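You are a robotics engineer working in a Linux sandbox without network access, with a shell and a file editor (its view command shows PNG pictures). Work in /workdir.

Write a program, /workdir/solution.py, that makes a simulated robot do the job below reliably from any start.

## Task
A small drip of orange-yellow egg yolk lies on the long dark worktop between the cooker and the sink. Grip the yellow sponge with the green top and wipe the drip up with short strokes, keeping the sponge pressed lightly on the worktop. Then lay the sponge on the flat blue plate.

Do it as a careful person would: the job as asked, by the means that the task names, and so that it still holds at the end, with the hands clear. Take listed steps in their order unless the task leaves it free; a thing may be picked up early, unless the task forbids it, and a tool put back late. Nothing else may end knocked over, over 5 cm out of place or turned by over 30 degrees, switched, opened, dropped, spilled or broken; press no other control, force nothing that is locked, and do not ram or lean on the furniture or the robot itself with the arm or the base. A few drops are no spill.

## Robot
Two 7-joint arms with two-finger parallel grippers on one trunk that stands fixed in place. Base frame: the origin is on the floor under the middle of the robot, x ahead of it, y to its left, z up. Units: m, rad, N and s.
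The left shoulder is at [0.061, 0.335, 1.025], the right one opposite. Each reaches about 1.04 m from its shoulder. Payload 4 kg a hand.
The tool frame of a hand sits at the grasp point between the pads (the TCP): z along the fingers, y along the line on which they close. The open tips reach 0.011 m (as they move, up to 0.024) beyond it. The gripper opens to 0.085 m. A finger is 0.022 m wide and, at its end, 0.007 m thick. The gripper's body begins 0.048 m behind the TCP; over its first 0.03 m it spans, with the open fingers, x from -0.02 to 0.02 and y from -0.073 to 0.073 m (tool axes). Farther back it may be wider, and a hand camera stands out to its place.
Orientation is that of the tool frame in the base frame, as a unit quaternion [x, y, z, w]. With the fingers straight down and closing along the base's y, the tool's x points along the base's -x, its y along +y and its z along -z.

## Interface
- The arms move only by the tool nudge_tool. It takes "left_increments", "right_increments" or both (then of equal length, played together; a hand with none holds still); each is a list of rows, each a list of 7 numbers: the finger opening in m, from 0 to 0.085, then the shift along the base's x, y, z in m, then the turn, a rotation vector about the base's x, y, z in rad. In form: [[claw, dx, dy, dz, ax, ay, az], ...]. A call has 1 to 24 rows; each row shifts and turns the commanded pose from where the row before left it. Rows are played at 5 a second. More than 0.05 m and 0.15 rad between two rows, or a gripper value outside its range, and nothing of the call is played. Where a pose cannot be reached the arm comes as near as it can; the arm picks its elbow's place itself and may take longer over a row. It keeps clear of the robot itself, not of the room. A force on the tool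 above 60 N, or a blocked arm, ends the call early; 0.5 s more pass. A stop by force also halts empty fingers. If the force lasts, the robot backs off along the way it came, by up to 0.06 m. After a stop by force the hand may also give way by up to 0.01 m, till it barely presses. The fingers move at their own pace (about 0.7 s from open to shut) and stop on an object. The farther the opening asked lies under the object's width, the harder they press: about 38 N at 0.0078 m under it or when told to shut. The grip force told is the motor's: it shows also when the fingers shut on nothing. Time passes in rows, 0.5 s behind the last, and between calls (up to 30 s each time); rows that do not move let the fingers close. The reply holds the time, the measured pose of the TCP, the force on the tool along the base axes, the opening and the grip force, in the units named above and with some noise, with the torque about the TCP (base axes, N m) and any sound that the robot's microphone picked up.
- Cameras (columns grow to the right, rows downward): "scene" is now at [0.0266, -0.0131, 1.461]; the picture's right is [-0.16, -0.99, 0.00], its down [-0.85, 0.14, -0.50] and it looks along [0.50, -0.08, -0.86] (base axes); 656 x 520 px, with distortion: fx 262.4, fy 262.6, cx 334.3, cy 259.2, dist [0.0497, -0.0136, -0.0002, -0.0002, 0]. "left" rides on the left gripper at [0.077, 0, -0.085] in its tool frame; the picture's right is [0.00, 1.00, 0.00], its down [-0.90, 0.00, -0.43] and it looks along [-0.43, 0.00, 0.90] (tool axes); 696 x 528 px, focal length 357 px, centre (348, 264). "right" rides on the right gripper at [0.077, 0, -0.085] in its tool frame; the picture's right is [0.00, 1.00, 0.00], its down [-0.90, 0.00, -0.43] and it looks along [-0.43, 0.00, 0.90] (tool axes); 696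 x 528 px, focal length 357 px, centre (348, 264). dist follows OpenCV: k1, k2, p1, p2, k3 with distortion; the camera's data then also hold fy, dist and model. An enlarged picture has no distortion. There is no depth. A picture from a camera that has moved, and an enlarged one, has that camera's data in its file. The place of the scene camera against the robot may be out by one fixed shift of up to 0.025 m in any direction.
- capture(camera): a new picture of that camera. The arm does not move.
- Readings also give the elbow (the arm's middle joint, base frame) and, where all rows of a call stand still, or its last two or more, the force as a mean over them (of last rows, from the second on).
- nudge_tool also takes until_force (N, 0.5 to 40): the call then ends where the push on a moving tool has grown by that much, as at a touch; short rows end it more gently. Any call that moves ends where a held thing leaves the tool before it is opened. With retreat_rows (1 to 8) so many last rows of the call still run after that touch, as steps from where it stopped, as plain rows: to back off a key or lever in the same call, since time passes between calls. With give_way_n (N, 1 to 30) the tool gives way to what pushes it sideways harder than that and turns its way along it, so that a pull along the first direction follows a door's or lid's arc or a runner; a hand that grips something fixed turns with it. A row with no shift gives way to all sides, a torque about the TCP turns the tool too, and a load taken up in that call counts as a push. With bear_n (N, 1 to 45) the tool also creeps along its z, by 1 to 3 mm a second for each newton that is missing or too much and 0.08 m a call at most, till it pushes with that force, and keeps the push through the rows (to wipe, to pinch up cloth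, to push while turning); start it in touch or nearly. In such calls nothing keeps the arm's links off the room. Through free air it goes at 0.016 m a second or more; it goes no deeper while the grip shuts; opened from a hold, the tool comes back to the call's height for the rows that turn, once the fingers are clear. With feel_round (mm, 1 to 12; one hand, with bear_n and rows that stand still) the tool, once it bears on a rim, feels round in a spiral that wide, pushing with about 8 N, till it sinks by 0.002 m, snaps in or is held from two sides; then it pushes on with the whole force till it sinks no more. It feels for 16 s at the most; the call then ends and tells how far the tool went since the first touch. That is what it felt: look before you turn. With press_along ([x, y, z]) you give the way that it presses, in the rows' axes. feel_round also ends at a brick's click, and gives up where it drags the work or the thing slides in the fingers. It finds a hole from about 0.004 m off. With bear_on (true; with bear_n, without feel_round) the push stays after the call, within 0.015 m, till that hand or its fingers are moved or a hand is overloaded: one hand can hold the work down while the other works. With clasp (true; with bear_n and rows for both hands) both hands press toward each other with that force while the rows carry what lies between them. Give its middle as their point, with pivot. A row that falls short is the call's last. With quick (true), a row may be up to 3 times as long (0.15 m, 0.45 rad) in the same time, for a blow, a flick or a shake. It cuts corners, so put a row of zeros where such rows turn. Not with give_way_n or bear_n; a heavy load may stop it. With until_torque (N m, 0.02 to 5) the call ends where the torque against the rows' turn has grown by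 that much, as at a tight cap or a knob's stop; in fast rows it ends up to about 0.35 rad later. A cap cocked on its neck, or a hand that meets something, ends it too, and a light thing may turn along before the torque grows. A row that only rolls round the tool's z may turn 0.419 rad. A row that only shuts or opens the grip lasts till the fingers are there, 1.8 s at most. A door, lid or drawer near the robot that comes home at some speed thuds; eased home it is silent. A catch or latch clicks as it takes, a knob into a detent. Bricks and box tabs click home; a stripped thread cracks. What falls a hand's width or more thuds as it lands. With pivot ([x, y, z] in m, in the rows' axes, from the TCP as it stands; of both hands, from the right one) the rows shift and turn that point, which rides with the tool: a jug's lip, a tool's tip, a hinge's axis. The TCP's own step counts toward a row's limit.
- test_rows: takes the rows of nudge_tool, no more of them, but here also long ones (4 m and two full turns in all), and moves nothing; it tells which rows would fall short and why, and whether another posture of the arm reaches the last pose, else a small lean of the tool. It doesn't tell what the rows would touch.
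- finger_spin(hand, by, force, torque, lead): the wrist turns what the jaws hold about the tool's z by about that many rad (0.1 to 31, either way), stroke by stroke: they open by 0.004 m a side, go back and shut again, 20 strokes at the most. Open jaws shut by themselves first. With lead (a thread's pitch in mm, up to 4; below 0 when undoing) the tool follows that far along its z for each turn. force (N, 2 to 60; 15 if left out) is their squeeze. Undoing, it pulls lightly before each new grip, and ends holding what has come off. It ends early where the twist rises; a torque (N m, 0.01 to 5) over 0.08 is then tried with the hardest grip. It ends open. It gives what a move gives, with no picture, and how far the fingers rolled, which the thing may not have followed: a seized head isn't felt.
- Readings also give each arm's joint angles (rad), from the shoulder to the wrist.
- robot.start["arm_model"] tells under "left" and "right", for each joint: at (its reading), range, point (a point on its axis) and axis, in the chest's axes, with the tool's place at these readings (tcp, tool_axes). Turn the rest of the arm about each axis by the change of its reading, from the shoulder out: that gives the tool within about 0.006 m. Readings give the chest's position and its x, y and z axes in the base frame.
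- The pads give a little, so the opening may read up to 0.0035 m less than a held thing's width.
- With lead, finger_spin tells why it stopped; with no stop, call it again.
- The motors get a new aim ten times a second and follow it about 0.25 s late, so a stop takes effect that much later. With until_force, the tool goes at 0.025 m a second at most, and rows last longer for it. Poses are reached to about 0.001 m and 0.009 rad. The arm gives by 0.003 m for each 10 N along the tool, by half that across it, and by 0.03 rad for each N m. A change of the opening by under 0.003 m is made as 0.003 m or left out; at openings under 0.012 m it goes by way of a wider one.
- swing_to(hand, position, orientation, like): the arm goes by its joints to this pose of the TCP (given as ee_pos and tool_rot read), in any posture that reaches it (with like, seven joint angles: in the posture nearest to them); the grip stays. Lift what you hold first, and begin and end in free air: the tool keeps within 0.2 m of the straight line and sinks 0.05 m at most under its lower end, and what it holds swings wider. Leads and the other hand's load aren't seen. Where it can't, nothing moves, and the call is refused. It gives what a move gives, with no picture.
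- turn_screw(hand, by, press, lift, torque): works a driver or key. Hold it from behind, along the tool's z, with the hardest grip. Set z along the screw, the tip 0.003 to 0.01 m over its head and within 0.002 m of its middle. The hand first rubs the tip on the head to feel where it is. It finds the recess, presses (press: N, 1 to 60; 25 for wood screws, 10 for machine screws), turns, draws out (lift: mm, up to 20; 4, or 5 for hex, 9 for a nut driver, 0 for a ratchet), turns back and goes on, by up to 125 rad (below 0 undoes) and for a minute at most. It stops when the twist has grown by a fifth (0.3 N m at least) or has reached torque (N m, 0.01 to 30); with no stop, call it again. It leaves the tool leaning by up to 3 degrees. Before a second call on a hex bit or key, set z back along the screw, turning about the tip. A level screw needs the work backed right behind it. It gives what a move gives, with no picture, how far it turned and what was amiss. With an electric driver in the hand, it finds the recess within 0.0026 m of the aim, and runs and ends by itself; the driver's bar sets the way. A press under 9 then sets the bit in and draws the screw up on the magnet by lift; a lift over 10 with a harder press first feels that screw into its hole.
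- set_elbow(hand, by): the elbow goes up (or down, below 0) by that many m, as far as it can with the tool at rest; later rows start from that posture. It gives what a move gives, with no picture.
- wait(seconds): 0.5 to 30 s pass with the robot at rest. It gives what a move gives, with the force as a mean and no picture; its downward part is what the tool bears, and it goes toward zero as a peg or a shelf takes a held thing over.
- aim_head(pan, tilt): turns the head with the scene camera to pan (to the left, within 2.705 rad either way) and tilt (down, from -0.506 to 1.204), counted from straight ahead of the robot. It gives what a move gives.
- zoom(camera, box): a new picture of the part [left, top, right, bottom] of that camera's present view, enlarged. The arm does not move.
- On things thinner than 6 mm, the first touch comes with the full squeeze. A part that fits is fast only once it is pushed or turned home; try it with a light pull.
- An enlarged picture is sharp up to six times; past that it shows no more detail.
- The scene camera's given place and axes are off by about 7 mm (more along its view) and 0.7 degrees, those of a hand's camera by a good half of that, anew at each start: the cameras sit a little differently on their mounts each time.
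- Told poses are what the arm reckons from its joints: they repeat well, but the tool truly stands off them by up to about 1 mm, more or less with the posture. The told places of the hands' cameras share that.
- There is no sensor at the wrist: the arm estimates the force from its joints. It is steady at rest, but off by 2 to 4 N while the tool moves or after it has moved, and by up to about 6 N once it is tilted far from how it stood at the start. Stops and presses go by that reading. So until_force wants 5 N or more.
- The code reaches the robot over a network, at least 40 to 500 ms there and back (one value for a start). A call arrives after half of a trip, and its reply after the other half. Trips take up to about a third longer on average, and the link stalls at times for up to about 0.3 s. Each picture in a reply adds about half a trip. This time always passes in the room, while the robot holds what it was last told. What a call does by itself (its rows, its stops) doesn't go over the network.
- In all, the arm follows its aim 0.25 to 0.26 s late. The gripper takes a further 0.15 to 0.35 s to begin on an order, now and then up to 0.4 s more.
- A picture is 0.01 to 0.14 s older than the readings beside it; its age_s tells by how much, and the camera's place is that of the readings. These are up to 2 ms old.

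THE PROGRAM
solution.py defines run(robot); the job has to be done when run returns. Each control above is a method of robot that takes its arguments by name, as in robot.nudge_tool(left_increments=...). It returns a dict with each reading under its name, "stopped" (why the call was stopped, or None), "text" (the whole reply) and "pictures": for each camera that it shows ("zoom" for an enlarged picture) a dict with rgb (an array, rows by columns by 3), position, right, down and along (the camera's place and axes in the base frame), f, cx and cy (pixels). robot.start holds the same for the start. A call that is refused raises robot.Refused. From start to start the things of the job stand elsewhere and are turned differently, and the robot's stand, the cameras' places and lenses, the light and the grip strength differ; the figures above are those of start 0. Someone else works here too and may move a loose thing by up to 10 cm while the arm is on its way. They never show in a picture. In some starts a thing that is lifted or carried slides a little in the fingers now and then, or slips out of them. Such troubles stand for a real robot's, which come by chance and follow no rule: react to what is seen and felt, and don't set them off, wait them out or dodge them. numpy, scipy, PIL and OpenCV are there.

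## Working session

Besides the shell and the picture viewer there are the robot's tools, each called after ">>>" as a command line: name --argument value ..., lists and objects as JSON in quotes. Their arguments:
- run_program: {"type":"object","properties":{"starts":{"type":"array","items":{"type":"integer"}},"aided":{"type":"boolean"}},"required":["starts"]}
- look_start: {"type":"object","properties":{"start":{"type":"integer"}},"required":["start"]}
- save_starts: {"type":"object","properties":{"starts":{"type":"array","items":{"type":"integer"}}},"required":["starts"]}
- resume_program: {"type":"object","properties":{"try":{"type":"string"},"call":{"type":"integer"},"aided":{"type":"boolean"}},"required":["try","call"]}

Start 0 reads:
time_s: 0.0
left_ee_pos: [0.4465, 0.1095, 1.1272]
left_tool_rot: [0.0, 1.0, 0.001, 0.001]
left_contact_force: [0.0, 0.0, 0.0]
left_ft_torque: [0.0, 0.0, 0.0]
left_gripper_width: 0.0853
left_finger_force: 0.1
left_joint angles: [0.267, 0.342, -0.386, 1.208, 0.129, 1.614, 2.515]
left_elbow: [0.196, 0.2991, 1.4219]
right_ee_pos: [0.3352, -0.1708, 1.1796]
right_tool_rot: [0.0, 1.0, 0.0, 0.0]
right_contact_force: [0.0, 0.0, 0.0]
right_ft_torque: [0.0, 0.0, 0.0]
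right_gripper_width: 0.0853
right_finger_force: 0.0
right_joint angles: [0.368, 0.021, -0.157, 1.41, 0.003, 1.712, 2.616]
right_elbow: [0.0691, -0.3321, 1.4451]
chest position: [-0.0001, -0.0, 1.0246]
chest axes: [[1.0, -0.0002, 0.0], [0.0002, 1.0, 0.0], [0.0, 0.0, 1.0]]
head pan, tilt: [-0.159, 1.044]
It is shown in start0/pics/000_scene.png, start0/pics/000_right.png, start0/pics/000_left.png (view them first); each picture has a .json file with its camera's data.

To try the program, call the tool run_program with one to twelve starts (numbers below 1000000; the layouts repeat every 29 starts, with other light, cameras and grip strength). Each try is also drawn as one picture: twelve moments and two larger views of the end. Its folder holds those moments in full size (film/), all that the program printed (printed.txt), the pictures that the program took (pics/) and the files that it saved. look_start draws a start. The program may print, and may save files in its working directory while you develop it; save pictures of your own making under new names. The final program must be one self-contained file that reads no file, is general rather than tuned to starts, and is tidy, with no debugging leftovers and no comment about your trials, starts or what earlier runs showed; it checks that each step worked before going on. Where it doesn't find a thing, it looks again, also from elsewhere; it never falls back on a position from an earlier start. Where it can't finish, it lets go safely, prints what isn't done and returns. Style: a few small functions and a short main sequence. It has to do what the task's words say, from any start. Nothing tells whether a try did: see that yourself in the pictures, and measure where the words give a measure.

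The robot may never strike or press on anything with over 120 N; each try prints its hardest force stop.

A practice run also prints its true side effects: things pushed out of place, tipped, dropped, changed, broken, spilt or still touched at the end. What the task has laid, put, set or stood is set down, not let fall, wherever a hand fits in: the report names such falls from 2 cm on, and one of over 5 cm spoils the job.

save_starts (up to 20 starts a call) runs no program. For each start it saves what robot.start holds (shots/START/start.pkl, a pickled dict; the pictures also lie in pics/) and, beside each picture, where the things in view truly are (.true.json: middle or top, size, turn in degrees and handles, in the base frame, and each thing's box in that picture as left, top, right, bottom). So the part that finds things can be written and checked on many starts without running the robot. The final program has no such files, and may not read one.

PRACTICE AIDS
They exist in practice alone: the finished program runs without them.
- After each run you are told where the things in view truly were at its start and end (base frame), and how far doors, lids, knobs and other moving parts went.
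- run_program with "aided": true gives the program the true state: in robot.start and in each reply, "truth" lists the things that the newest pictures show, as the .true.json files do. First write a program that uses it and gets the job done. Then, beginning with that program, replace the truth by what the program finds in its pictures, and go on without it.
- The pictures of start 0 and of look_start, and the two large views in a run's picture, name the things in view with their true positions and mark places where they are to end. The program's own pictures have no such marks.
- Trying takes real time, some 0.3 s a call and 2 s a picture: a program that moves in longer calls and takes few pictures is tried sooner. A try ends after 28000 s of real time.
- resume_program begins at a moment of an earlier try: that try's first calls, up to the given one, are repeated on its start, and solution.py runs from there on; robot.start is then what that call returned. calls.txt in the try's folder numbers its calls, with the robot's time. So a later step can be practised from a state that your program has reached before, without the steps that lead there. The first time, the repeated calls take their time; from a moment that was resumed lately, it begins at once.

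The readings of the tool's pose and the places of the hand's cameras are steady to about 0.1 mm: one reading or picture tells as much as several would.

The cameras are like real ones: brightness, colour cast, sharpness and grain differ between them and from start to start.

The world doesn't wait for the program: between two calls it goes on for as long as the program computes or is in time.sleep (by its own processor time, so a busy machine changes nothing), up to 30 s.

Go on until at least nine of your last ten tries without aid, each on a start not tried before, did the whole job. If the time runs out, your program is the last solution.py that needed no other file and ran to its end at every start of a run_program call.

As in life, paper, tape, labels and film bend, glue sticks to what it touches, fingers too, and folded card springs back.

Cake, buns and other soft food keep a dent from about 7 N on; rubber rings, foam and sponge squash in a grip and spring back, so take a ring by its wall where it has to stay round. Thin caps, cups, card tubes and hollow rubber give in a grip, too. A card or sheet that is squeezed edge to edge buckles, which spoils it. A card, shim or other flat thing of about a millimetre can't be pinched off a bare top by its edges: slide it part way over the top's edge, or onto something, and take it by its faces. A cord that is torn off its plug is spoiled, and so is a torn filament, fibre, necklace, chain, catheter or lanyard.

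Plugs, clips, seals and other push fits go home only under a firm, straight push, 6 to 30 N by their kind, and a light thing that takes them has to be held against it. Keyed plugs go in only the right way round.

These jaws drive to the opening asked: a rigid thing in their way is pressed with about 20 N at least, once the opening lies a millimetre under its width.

```bash
cd /workdir; ls -laR . | head -50; cat start0/pics/*.json; nproc; python3 -c "import cv2, scipy, numpy; print(cv2.__version__, scipy.__version__, numpy.__version__)"
```

```text
.:
total 16
drwxr-xr-x  4 agent agent 4096 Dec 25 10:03 .
drwxr-xr-x 22 root  root  4096 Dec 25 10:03 ..
drwxr-xr-x  2 agent agent 4096 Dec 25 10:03 pics
drwxr-xr-x  3 agent agent 4096 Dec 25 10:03 start0

./pics:
total 8
drwxr-xr-x 2 agent agent 4096 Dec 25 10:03 .
drwxr-xr-x 4 agent agent 4096 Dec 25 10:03 ..

./start0:
total 12
drwxr-xr-x 3 agent agent 4096 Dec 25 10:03 .
drwxr-xr-x 4 agent agent 4096 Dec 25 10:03 ..
drwxr-xr-x 2 agent agent 4096 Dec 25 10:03 pics

./start0/pics:
total 1500
drwxr-xr-x 2 agent agent   4096 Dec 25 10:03 .
drwxr-xr-x 3 agent agent   4096 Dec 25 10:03 ..
-rw-r--r-- 1 agent agent    195 Jan  1  1970 000_left.json
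-rw-r--r-- 1 agent agent 532487 Jan  1  1970 000_left.png
-rw-r--r-- 1 agent agent    195 Jan  1  1970 000_right.json
-rw-r--r-- 1 agent agent 478139 Jan  1  1970 000_right.png
-rw-r--r-- 1 agent agent    279 Jan  1  1970 000_scene.json
-rw-r--r-- 1 agent agent 498021 Jan  1  1970 000_scene.png
{"position": [0.3705, 0.1091, 1.2113], "right": [0.0015, 1.0, 0.0013], "down": [0.9021, -0.0019, 0.4316], "along": [0.4316, 0.0006, -0.9021], "f": 357.2, "cx": 348.0, "cy": 264.0, "age_s": 0.021}{"position": [0.2577, -0.1706, 1.265], "right": [0.0013, 1.0, -0.0005], "down": [0.9031, -0.001, 0.4293], "along": [0.4293, -0.001, -0.9031], "f": 357.2, "cx": 348.0, "cy": 264.0, "age_s": 0.037}{"position": [0.0266, -0.0131, 1.461], "right": [-0.1575, -0.9875, 0.0], "down": [-0.8531, 0.1361, -0.5036], "along": [0.4973, -0.0793, -0.8639], "f": 262.4, "cx": 334.3, "cy": 259.2, "fy": 262.6, "dist": [0.0497, -0.0136, -0.0002, -0.0002, 0], "model": "radial", "age_s": 0.018}2
4.12.0 1.16.1 2.3.5
```

View /workdir/start0/pics/000_scene.png

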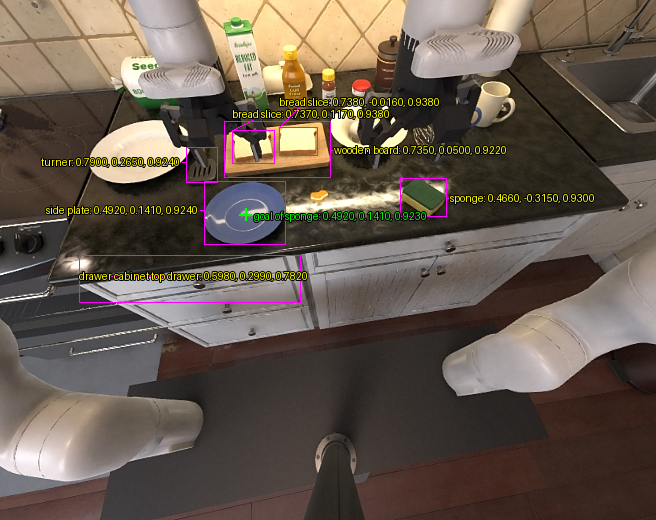

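View /workdir/start0/pics/000_right.png

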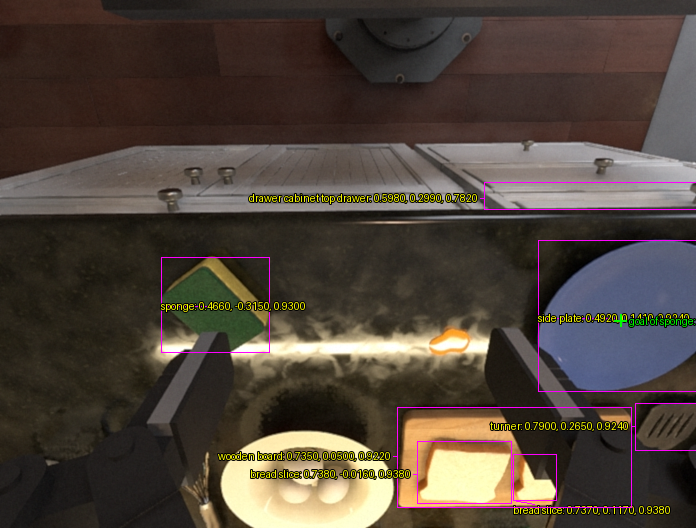

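View /workdir/start0/pics/000_left.png

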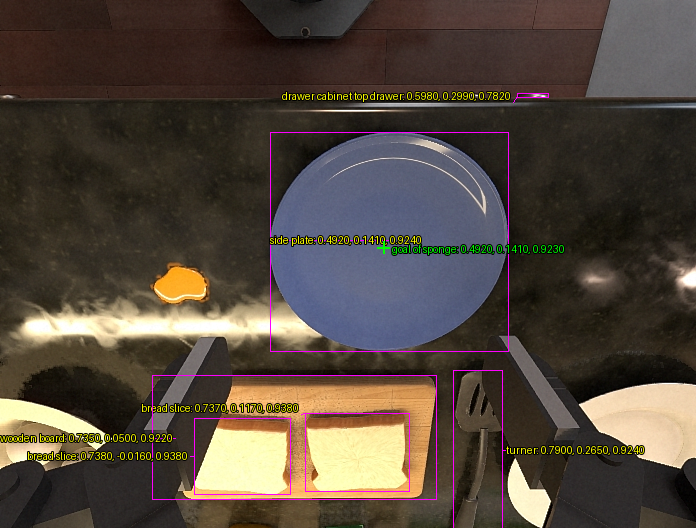

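>>> save_starts --starts '[0,1,2,3,4,5,6,7,8,9,10,11,12,13,14,15,16,17,18,19]'

```text
shots/0: start.pkl, pics/000_scene.true.json, pics/000_right.true.json, pics/000_left.true.json
shots/1: start.pkl, pics/000_scene.true.json, pics/000_right.true.json, pics/000_left.true.json
shots/2: start.pkl, pics/000_scene.true.json, pics/000_right.true.json, pics/000_left.true.json
shots/3: start.pkl, pics/000_scene.true.json, pics/000_right.true.json, pics/000_left.true.json
shots/4: start.pkl, pics/000_scene.true.json, pics/000_right.true.json, pics/000_left.true.json
shots/5: start.pkl, pics/000_scene.true.json, pics/000_right.true.json, pics/000_left.true.json
shots/6: start.pkl, pics/000_scene.true.json, pics/000_right.true.json, pics/000_left.true.json
shots/7: start.pkl, pics/000_scene.true.json, pics/000_right.true.json, pics/000_left.true.json
shots/8: start.pkl, pics/000_scene.true.json, pics/000_right.true.json, pics/000_left.true.json
shots/9: start.pkl, pics/000_scene.true.json, pics/000_right.true.json, pics/000_left.true.json
shots/10: start.pkl, pics/000_scene.true.json, pics/000_right.true.json, pics/000_left.true.json
shots/11: start.pkl, pics/000_scene.true.json, pics/000_right.true.json, pics/000_left.true.json
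shots/12: start.pkl, pics/000_scene.true.json, pics/000_right.true.json, pics/000_left.true.json
shots/13: start.pkl, pics/000_scene.true.json, pics/000_right.true.json, pics/000_left.true.json
shots/14: start.pkl, pics/000_scene.true.json, pics/000_right.true.json, pics/000_left.true.json
shots/15: start.pkl, pics/000_scene.true.json, pics/000_right.true.json, pics/000_left.true.json
shots/16: start.pkl, pics/000_scene.true.json, pics/000_right.true.json, pics/000_left.true.json
shots/17: start.pkl, pics/000_scene.true.json, pics/000_right.true.json, pics/000_left.true.json
shots/18: start.pkl, pics/000_scene.true.json, pics/000_right.true.json, pics/000_left.true.json
shots/19: start.pkl, pics/000_scene.true.json, pics/000_right.true.json, pics/000_left.true.json
```

```bash
cd /workdir; ls -R shots/0; cat shots/0/pics/000_scene.true.json; python3 -c "
import pickle
d=pickle.load(open('shots/0/start.pkl','rb'))
for k,v in d.items():
    if k=='pictures':
        for c,p in v.items(): print(c,{a:(b if a!='rgb' else b.shape) for a,b in p.items()})
    else: print(k,repr(v))
"
```

```text
shots/0:
pics
start.pkl

shots/0/pics:
000_left.json
000_left.png
000_left.true.json
000_right.json
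000_right.png
000_right.true.json
000_scene.json
000_scene.png
000_scene.true.json
{"time_s": 0.0, "things": [{"name": "sponge", "centre": [0.466, -0.315, 0.93], "corners": [[0.52, -0.314, 0.917], [0.485, -0.265, 0.931], [0.412, -0.316, 0.943], [0.446, -0.365, 0.917]], "top_z": 0.946, "box": [400, 178, 446, 216]}, {"name": "side plate", "centre": [0.492, 0.141, 0.924], "size": [0.2, 0.197, 0.02], "yaw": 6.0, "tilt": 0, "foot_top_z": [0.914, 0.934], "box": [204, 181, 285, 244]}, {"name": "bread slice", "centre": [0.737, 0.117, 0.938], "corners": [[0.789, 0.07, 0.934], [0.785, 0.167, 0.939], [0.681, 0.166, 0.934], [0.689, 0.062, 0.934]], "top_z": 0.946, "box": [232, 130, 274, 163]}, {"name": "wooden board", "centre": [0.735, 0.05, 0.922], "size": [0.3, 0.19, 0.016], "yaw": -90.0, "tilt": 0, "foot_top_z": [0.914, 0.93], "box": [224, 121, 330, 177]}, {"name": "bread slice", "centre": [0.738, -0.016, 0.938], "corners": [[0.794, 0.027, 0.938], [0.694, 0.042, 0.934], [0.683, -0.062, 0.934], [0.783, -0.072, 0.934]], "top_z": 0.946, "box": [279, 127, 317, 155]}, {"name": "drawer cabinet top drawer", "centre": [0.598, 0.299, 0.782], "handles": [[0.372, 0.299, 0.802]], "moves": "slides", "axis": [-1.0, 0.0, 0.0], "now": 0.0, "shut_open": [0.0, 0.4], "box": [79, 255, 300, 302]}, {"name": "turner", "centre": [0.79, 0.265, 0.924], "size": [0.327, 0.077, 0.019], "yaw": 180.0, "tilt": 0, "foot_top_z": [0.914, 0.933], "handles": [[0.895, 0.265, 0.923]], "box": [186, 147, 217, 182]}]}stopped None
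text 'time_s: 0.0\nleft_ee_pos: [0.4465, 0.1095, 1.1272]\nleft_tool_rot: [0.0, 1.0, 0.001, 0.001]\nleft_contact_force: [0.0, 0.0, 0.0]\nleft_ft_torque: [0.0, 0.0, 0.0]\nleft_gripper_width: 0.0853\nleft_finger_force: 0.1\nleft_joint angles: [0.267, 0.342, -0.386, 1.208, 0.129, 1.614, 2.515]\nleft_elbow: [0.196, 0.2991, 1.4219]\nright_ee_pos: [0.3352, -0.1708, 1.1796]\nright_tool_rot: [0.0, 1.0, 0.0, 0.0]\nright_contact_force: [0.0, 0.0, 0.0]\nright_ft_torque: [0.0, 0.0, 0.0]\nright_gripper_width: 0.0853\nright_finger_force: 0.0\nright_joint angles: [0.368, 0.021, -0.157, 1.41, 0.003, 1.712, 2.616]\nright_elbow: [0.0691, -0.3321, 1.4451]\nchest position: [-0.0001, -0.0, 1.0246]\nchest axes: [[1.0, -0.0002, 0.0], [0.0002, 1.0, 0.0], [0.0, 0.0, 1.0]]\nhead pan, tilt: [-0.159, 1.044]'
time_s 0.0
left_ee_pos [0.4465, 0.1095, 1.1272]
left_tool_rot [0.0, 1.0, 0.001, 0.001]
left_contact_force [0.0, 0.0, 0.0]
left_ft_torque [0.0, 0.0, 0.0]
left_gripper_width 0.0853
left_finger_force 0.1
left_joint angles [0.267, 0.342, -0.386, 1.208, 0.129, 1.614, 2.515]
left_elbow [0.196, 0.2991, 1.4219]
right_ee_pos [0.3352, -0.1708, 1.1796]
right_tool_rot [0.0, 1.0, 0.0, 0.0]
right_contact_force [0.0, 0.0, 0.0]
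right_ft_torque [0.0, 0.0, 0.0]
right_gripper_width 0.0853
right_finger_force 0.0
right_joint angles [0.368, 0.021, -0.157, 1.41, 0.003, 1.712, 2.616]
right_elbow [0.0691, -0.3321, 1.4451]
chest position [-0.0001, -0.0, 1.0246]
chest axes [[1.0, -0.0002, 0.0], [0.0002, 1.0, 0.0], [0.0, 0.0, 1.0]]
head pan, tilt [-0.159, 1.044]
scene {'position': array([ 0.0266, -0.0131,  1.461 ]), 'right': array([-0.1575, -0.9875,  0.    ]), 'down': array([-0.8531,  0.1361, -0.5036]), 'along': array([ 0.4973, -0.0793, -0.8639]), 'f': 262.4, 'cx': 334.3, 'cy': 259.2, 'fy': 262.6, 'dist': array([ 0.0497, -0.0136, -0.0002, -0.0002,  0.    ]), 'model': 'radial', 'age_s': 0.018, 'rgb': (520, 656, 3)}
right {'position': array([ 0.2577, -0.1706,  1.265 ]), 'right': array([ 1.3e-03,  1.0e+00, -5.0e-04]), 'down': array([ 0.9031, -0.001 ,  0.4293]), 'along': array([ 0.4293, -0.001 , -0.9031]), 'f': 357.2, 'cx': 348.0, 'cy': 264.0, 'age_s': 0.037, 'rgb': (528, 696, 3)}
left {'position': array([0.3705, 0.1091, 1.2113]), 'right': array([0.0015, 1.    , 0.0013]), 'down': array([ 0.9021, -0.0019,  0.4316]), 'along': array([ 4.316e-01,  6.000e-04, -9.021e-01]), 'f': 357.2, 'cx': 348.0, 'cy': 264.0, 'age_s': 0.021, 'rgb': (528, 696, 3)}
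arm_model {'left': {'at': [0.26773, 0.34208, -0.38519, 1.20707, 0.12846, 1.6146, 2.51467], 'range': [[-3.05433, 3.05433], [-2.19911, 2.19911], [-3.05433, 3.05433], [0.03491, 2.53073], [-3.05433, 3.05433], [-2.04204, 2.04204], [-3.05433, 3.05433]], 'point': [[0.06, 0.33, -0.1284], [0.0614, 0.3352, 0.0], [0.1312, 0.3227, 0.1982], [0.1955, 0.2989, 0.3972], [0.3604, 0.1717, 0.4073], [0.446, 0.1094, 0.412], [0.4462, 0.1095, 0.2446]], 'axis': [[0.0, 0.0, -1.0], [0.2645, 0.9644, 0.0], [0.3235, -0.0887, 0.9421], [0.5865, 0.8001, -0.126], [0.8091, -0.586, 0.0447], [0.5865, 0.8099, 0.002], [0.0019, 0.0011, -1.0]], 'slides': [False, False, False, False, False, False, False], 'tcp': [0.4465, 0.1096, 0.1025], 'tool_axes': [[-1.0, -0.0001, -0.0019], [-0.0001, 1.0, 0.0011], [0.0019, 0.0011, -1.0]]}, 'right': {'at': [0.36792, 0.02059, -0.15743, 1.41058, 0.00367, 1.7113, 2.61695], 'range': [[-3.05433, 3.05433], [-2.19911, 2.19911], [-3.05433, 3.05433], [0.03491, 2.53073], [-3.05433, 3.05433], [-2.04204, 2.04204], [-3.05433, 3.05433]], 'point': [[0.06, -0.33, -0.1284], [0.0619, -0.335, 0.0], [0.0683, -0.3394, 0.2103], [0.0691, -0.3323, 0.4207], [0.2445, -0.2234, 0.4498], [0.3352, -0.1707, 0.4645], [0.3351, -0.1706, 0.2971]], 'axis': [[0.0, 0.0, 1.0], [-0.3596, 0.9331, 0.0], [-0.0192, -0.0074, -0.9998], [-0.5015, 0.8652, 0.0032], [-0.857, -0.4962, -0.1393], [-0.5011, 0.8654, -0.0003], [0.0005, 0.0007, 1.0]], 'slides': [False, False, False, False, False, False, False], 'tcp': [0.335, -0.1707, 0.155], 'tool_axes': [[-1.0, -0.0002, 0.0005], [-0.0002, 1.0, -0.0007], [-0.0005, -0.0007, -1.0]]}}
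```

```bash
cd /workdir; mkdir -p dev; cat > dev/mont.py <<'E'
import pickle,sys,cv2,numpy as np,json
def mont(ims,cols,scale=1):
    h=max(i.shape[0] for i in ims); w=max(i.shape[1] for i in ims)
    rows=(len(ims)+cols-1)//cols
    M=np.zeros((rows*h,cols*w,3),np.uint8)
    for k,i in enumerate(ims):
        r,c=divmod(k,cols); M[r*h:r*h+i.shape[0],c*w:c*w+i.shape[1]]=i
    return cv2.resize(M,None,fx=scale,fy=scale,interpolation=cv2.INTER_AREA) if scale!=1 else M
if __name__=='__main__':
    for s in range(20):
        d=pickle.load(open(f'shots/{s}/start.pkl','rb'))
        t=json.load(open(f'shots/{s}/pics/000_scene.true.json'))
        T={x['name']:x for x in t['things']}
        print(s,d['left_ee_pos'],d['right_ee_pos'],d['head pan, tilt'],d['chest position'],T.get('sponge',{}).get('centre'),T.get('sponge',{}).get('top_z'),{k:T.get('side plate',{}).get(k) for k in('centre','size','foot_top_z')},[n for n in T if n not in('sponge','side plate')])
    ims=[]
    for s in range(20):
        d=pickle.load(open(f'shots/{s}/start.pkl','rb'))
        im=d['pictures']['scene']['rgb'][:330,:,::-1].copy()
        cv2.putText(im,str(s),(5,25),0,0.9,(0,255,0),2); ims.append(im)
    cv2.imwrite('dev/m0.png',mont(ims[:10],2)); cv2.imwrite('dev/m1.png',mont(ims[10:],2))
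E
python3 dev/mont.py
```

```text
0 [0.4465, 0.1095, 1.1272] [0.3352, -0.1708, 1.1796] [-0.159, 1.044] [-0.0001, -0.0, 1.0246] [0.466, -0.315, 0.93] 0.946 {'centre': [0.492, 0.141, 0.924], 'size': [0.2, 0.197, 0.02], 'foot_top_z': [0.914, 0.934]} ['bread slice', 'wooden board', 'drawer cabinet top drawer', 'turner']
1 [0.4374, 0.1421, 1.1023] [0.4154, -0.1983, 1.1479] [0.15, 0.675] [-0.0001, -0.0002, 1.025] [0.657, -0.3, 0.93] 0.946 {'centre': [0.603, 0.292, 0.924], 'size': [0.2, 0.197, 0.02], 'foot_top_z': [0.914, 0.934]} ['drawer cabinet top drawer', 'bread slice']
2 [0.3533, 0.1296, 1.1831] [0.3549, -0.1254, 1.149] [-0.005, 0.965] [0.0, -0.0001, 1.0248] [0.423, -0.085, 0.93] 0.946 {'centre': [0.46, 0.141, 0.924], 'size': [0.2, 0.197, 0.02], 'foot_top_z': [0.914, 0.934]} ['bread slice', 'egg']
3 [0.34, 0.1605, 1.2191] [0.4117, -0.2051, 1.1511] [0.244, 0.983] [0.0, 0.0001, 1.0249] [0.433, -0.223, 0.93] 0.946 {'centre': [0.478, 0.345, 0.924], 'size': [0.2, 0.197, 0.02], 'foot_top_z': [0.914, 0.934]} ['egg', 'pasta bowl', 'bread slice', 'wooden board']
4 [0.4249, 0.1763, 1.1255] [0.4242, -0.177, 1.1021] [0.253, 0.712] [-0.0001, 0.0001, 1.0247] [0.521, -0.193, 0.93] 0.946 {'centre': [0.572, 0.284, 0.924], 'size': [0.2, 0.197, 0.02], 'foot_top_z': [0.914, 0.934]} ['egg']
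5 [0.3269, 0.1856, 1.2041] [0.3641, -0.0948, 1.1562] [0.012, 0.969] [-0.0, 0.0, 1.0249] [0.46, -0.023, 0.93] 0.946 {'centre': [0.55, 0.27, 0.924], 'size': [0.2, 0.197, 0.02], 'foot_top_z': [0.914, 0.934]} []
6 [0.3524, 0.1314, 1.1514] [0.3728, -0.2695, 1.1941] [-0.012, 0.833] [0.0001, 0.0, 1.0247] [0.576, -0.36, 0.93] 0.946 {'centre': [0.572, 0.168, 0.924], 'size': [0.2, 0.197, 0.02], 'foot_top_z': [0.914, 0.934]} []
7 [0.3466, 0.146, 1.1728] [0.4215, -0.1839, 1.1344] [0.07, 0.937] [0.0001, -0.0, 1.0246] [0.55, -0.26, 0.93] 0.946 {'centre': [0.465, 0.261, 0.924], 'size': [0.2, 0.197, 0.02], 'foot_top_z': [0.914, 0.934]} ['egg', 'pasta bowl', 'wide cabinet drawer', 'bread slice', 'mug']
8 [0.3543, 0.1282, 1.1704] [0.3841, -0.2534, 1.1438] [0.056, 0.976] [0.0, -0.0, 1.0247] [0.56, -0.4, 0.93] 0.946 {'centre': [0.551, 0.335, 0.924], 'size': [0.2, 0.197, 0.02], 'foot_top_z': [0.914, 0.934]} ['egg']
9 [0.4292, 0.1659, 1.1024] [0.3967, -0.232, 1.1607] [0.089, 0.67] [-0.0003, -0.0001, 1.0248] [0.54, -0.266, 0.93] 0.946 {'centre': [0.577, 0.259, 0.924], 'size': [0.2, 0.197, 0.02], 'foot_top_z': [0.914, 0.934]} ['drawer cabinet top drawer', 'bread slice']
10 [0.406, 0.2161, 1.1563] [0.3275, -0.556, 1.1574] [0.183, 0.688] [0.0001, 0.0, 1.0248] [0.615, -0.219, 0.93] 0.946 {'centre': [0.585, 0.365, 0.924], 'size': [0.2, 0.197, 0.02], 'foot_top_z': [0.914, 0.934]} []
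11 [0.4203, 0.1864, 1.1579] [0.3518, -0.1329, 1.1743] [0.059, 1.087] [0.0001, -0.0001, 1.0248] [0.564, -0.25, 0.93] 0.946 {'centre': [0.468, 0.21, 0.924], 'size': [0.2, 0.197, 0.02], 'foot_top_z': [0.914, 0.934]} ['bread slice', 'wooden board', 'drawer cabinet top drawer', 'egg']
12 [0.3038, 0.223, 1.2316] [0.4391, -0.1351, 1.102] [0.346, 0.967] [-0.0, 0.0001, 1.0246] [0.474, -0.188, 0.93] 0.946 {'centre': [0.522, 0.465, 0.924], 'size': [0.2, 0.197, 0.02], 'foot_top_z': [0.914, 0.934]} ['egg', 'pasta bowl', 'bread slice', 'wide cabinet drawer']
13 [0.4331, 0.154, 1.102] [0.3496, -0.1392, 1.1705] [0.168, 0.967] [-0.0001, -0.0002, 1.0247] [0.516, -0.229, 0.93] 0.946 {'centre': [0.517, 0.158, 0.924], 'size': [0.2, 0.197, 0.02], 'foot_top_z': [0.914, 0.934]} ['bread slice', 'wooden board', 'drawer cabinet top drawer']
14 [0.3933, 0.2386, 1.1516] [0.4432, -0.1231, 1.1352] [0.188, 0.75] [0.0001, -0.0, 1.0248] [0.458, -0.262, 0.93] 0.946 {'centre': [0.557, 0.415, 0.924], 'size': [0.2, 0.197, 0.02], 'foot_top_z': [0.914, 0.934]} ['egg', 'bread slice', 'pasta bowl', 'wooden board']
15 [0.3449, 0.1503, 1.1836] [0.4263, -0.1725, 1.1024] [0.072, 0.754] [0.0001, -0.0, 1.0248] [0.575, -0.367, 0.93] 0.946 {'centre': [0.54, 0.31, 0.924], 'size': [0.2, 0.197, 0.02], 'foot_top_z': [0.914, 0.934]} ['egg', 'pasta bowl', 'bread slice']
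16 [0.4178, 0.1932, 1.1022] [0.409, -0.2125, 1.1548] [0.173, 0.707] [0.0, -0.0, 1.0249] [0.498, -0.151, 0.93] 0.946 {'centre': [0.503, 0.201, 0.924], 'size': [0.2, 0.197, 0.02], 'foot_top_z': [0.914, 0.934]} ['drawer cabinet top drawer', 'bread slice', 'egg', 'wooden board', 'pasta bowl']
17 [0.3451, 0.1492, 1.1868] [0.3482, -0.142, 1.1583] [0.063, 0.897] [0.0, 0.0, 1.0247] [0.494, -0.338, 0.93] 0.946 {'centre': [0.514, 0.264, 0.924], 'size': [0.2, 0.197, 0.02], 'foot_top_z': [0.914, 0.934]} []
18 [0.361, 0.1052, 1.1922] [0.3292, -0.1815, 1.1945] [0.106, 0.833] [-0.0001, 0.0, 1.0247] [0.634, -0.195, 0.93] 0.946 {'centre': [0.603, 0.144, 0.924], 'size': [0.2, 0.197, 0.02], 'foot_top_z': [0.914, 0.934]} []
19 [0.3568, 0.1195, 1.1576] [0.4103, -0.2066, 1.1379] [0.201, 0.922] [-0.0001, -0.0001, 1.0249] [0.565, -0.225, 0.93] 0.946 {'centre': [0.572, 0.267, 0.924], 'size': [0.2, 0.197, 0.02], 'foot_top_z': [0.914, 0.934]} ['egg']
```

View /workdir/dev/m0.png

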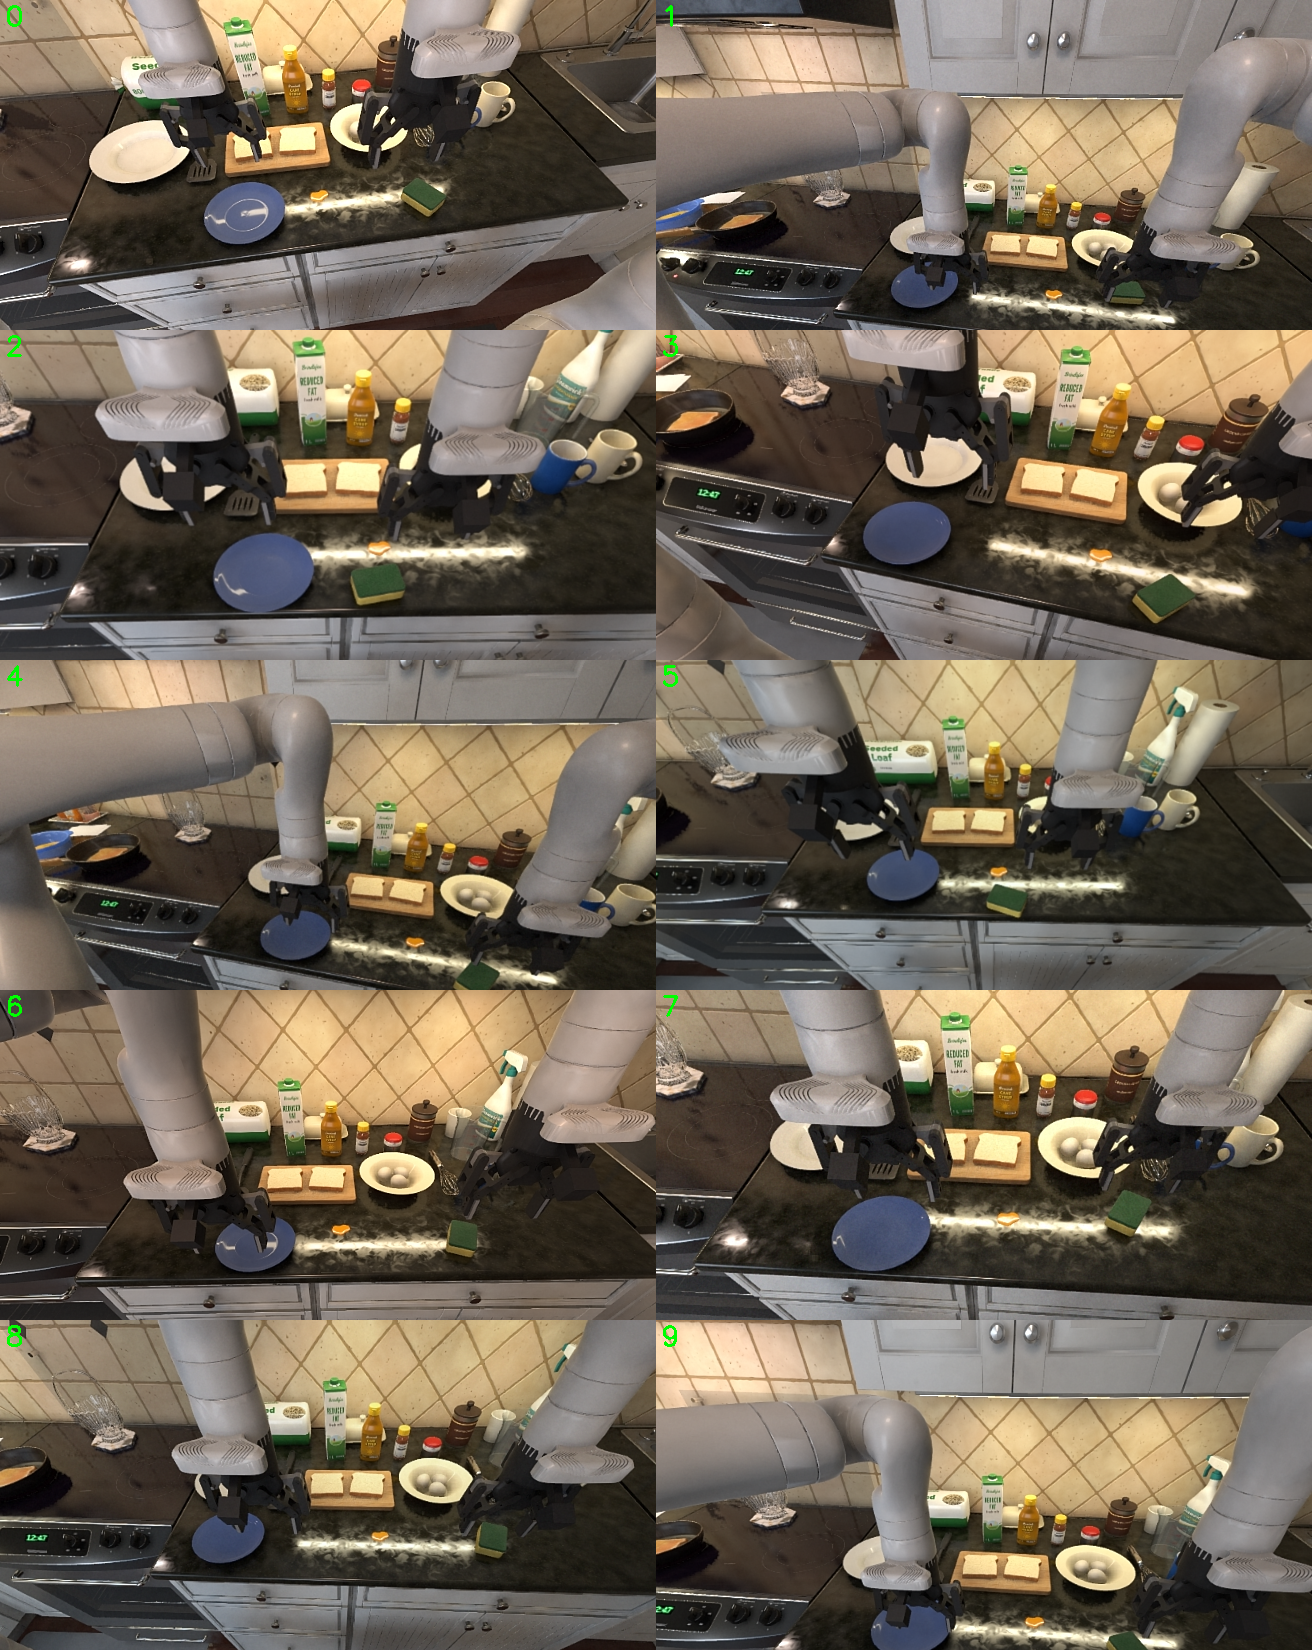

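View /workdir/dev/m1.png

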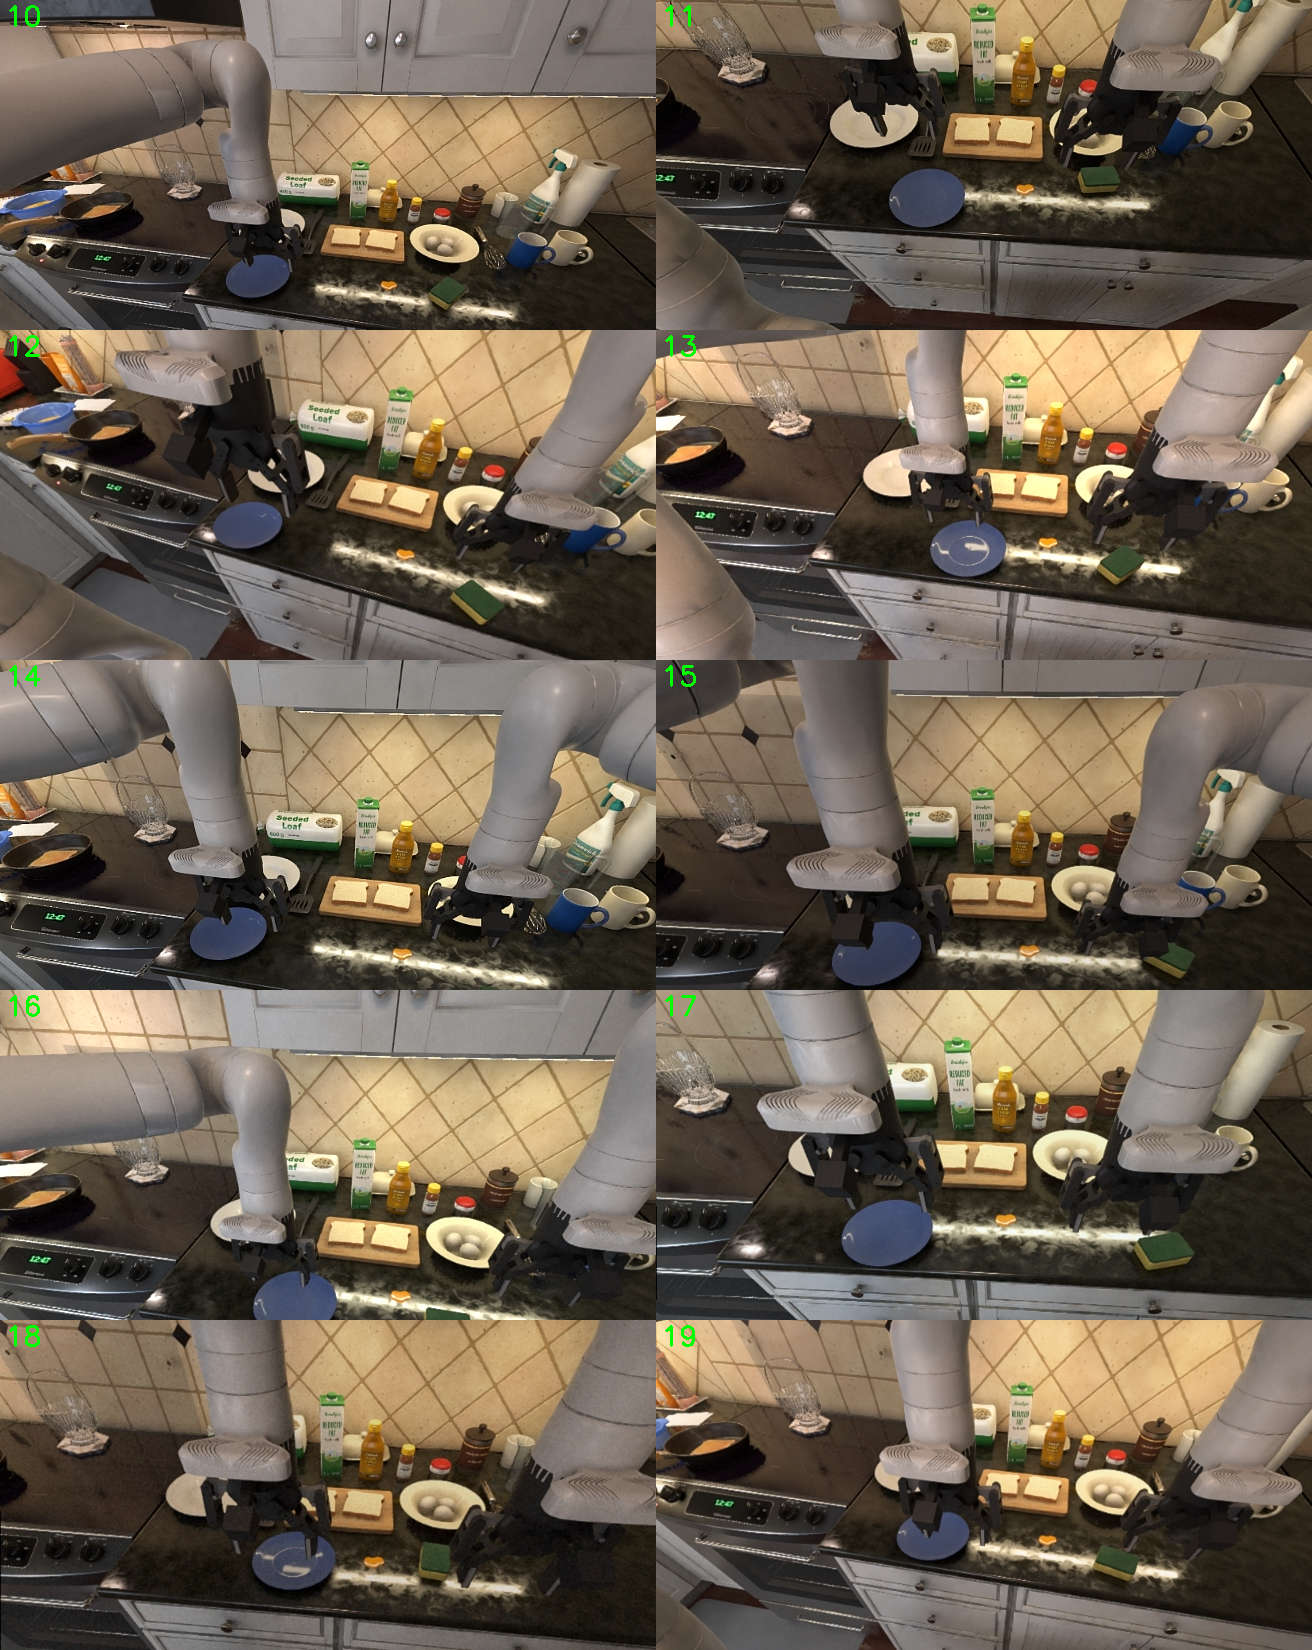

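```bash
cd /workdir; cat > dev/m2.py <<'E'
import pickle,sys,cv2,numpy as np,json
from mont import mont
ims=[]
for s in range(1,13):
    d=pickle.load(open(f'shots/{s}/start.pkl','rb'))
    im=d['pictures']['right']['rgb'][:,:,::-1].copy()
    cv2.putText(im,str(s),(5,25),0,0.9,(0,255,0),2); ims.append(im)
cv2.imwrite('dev/m0.png',mont(ims,3,0.75))
for s in range(20):
    d=pickle.load(open(f'shots/{s}/start.pkl','rb'))
    t=json.load(open(f'shots/{s}/pics/000_scene.true.json'))
    T={x['name']:x for x in t['things']}
    c=np.array(T['sponge']['corners'])
    e=np.diff(np.r_[c,c[:1]],axis=0)[:,:2]
    print(s,np.round(np.linalg.norm(e,axis=1),3),np.round(np.degrees(np.arctan2(e[:,1],e[:,0]))),{k:(round(p['f']),p['rgb'].shape[:2], p.get('dist')is not None) for k,p in d['pictures'].items()},np.round(d['pictures']['scene']['position'],2),d['right_tool_rot'],d['right_joint angles'])
E
PYTHONPATH=dev python3 dev/m2.py
```

```text
Traceback (most recent call last):
  File "/workdir/dev/m2.py", line 1, in <module>
    import pickle,sys,cv2,numpy as np,json
ModuleNotFoundError: No module named 'cv2'
```

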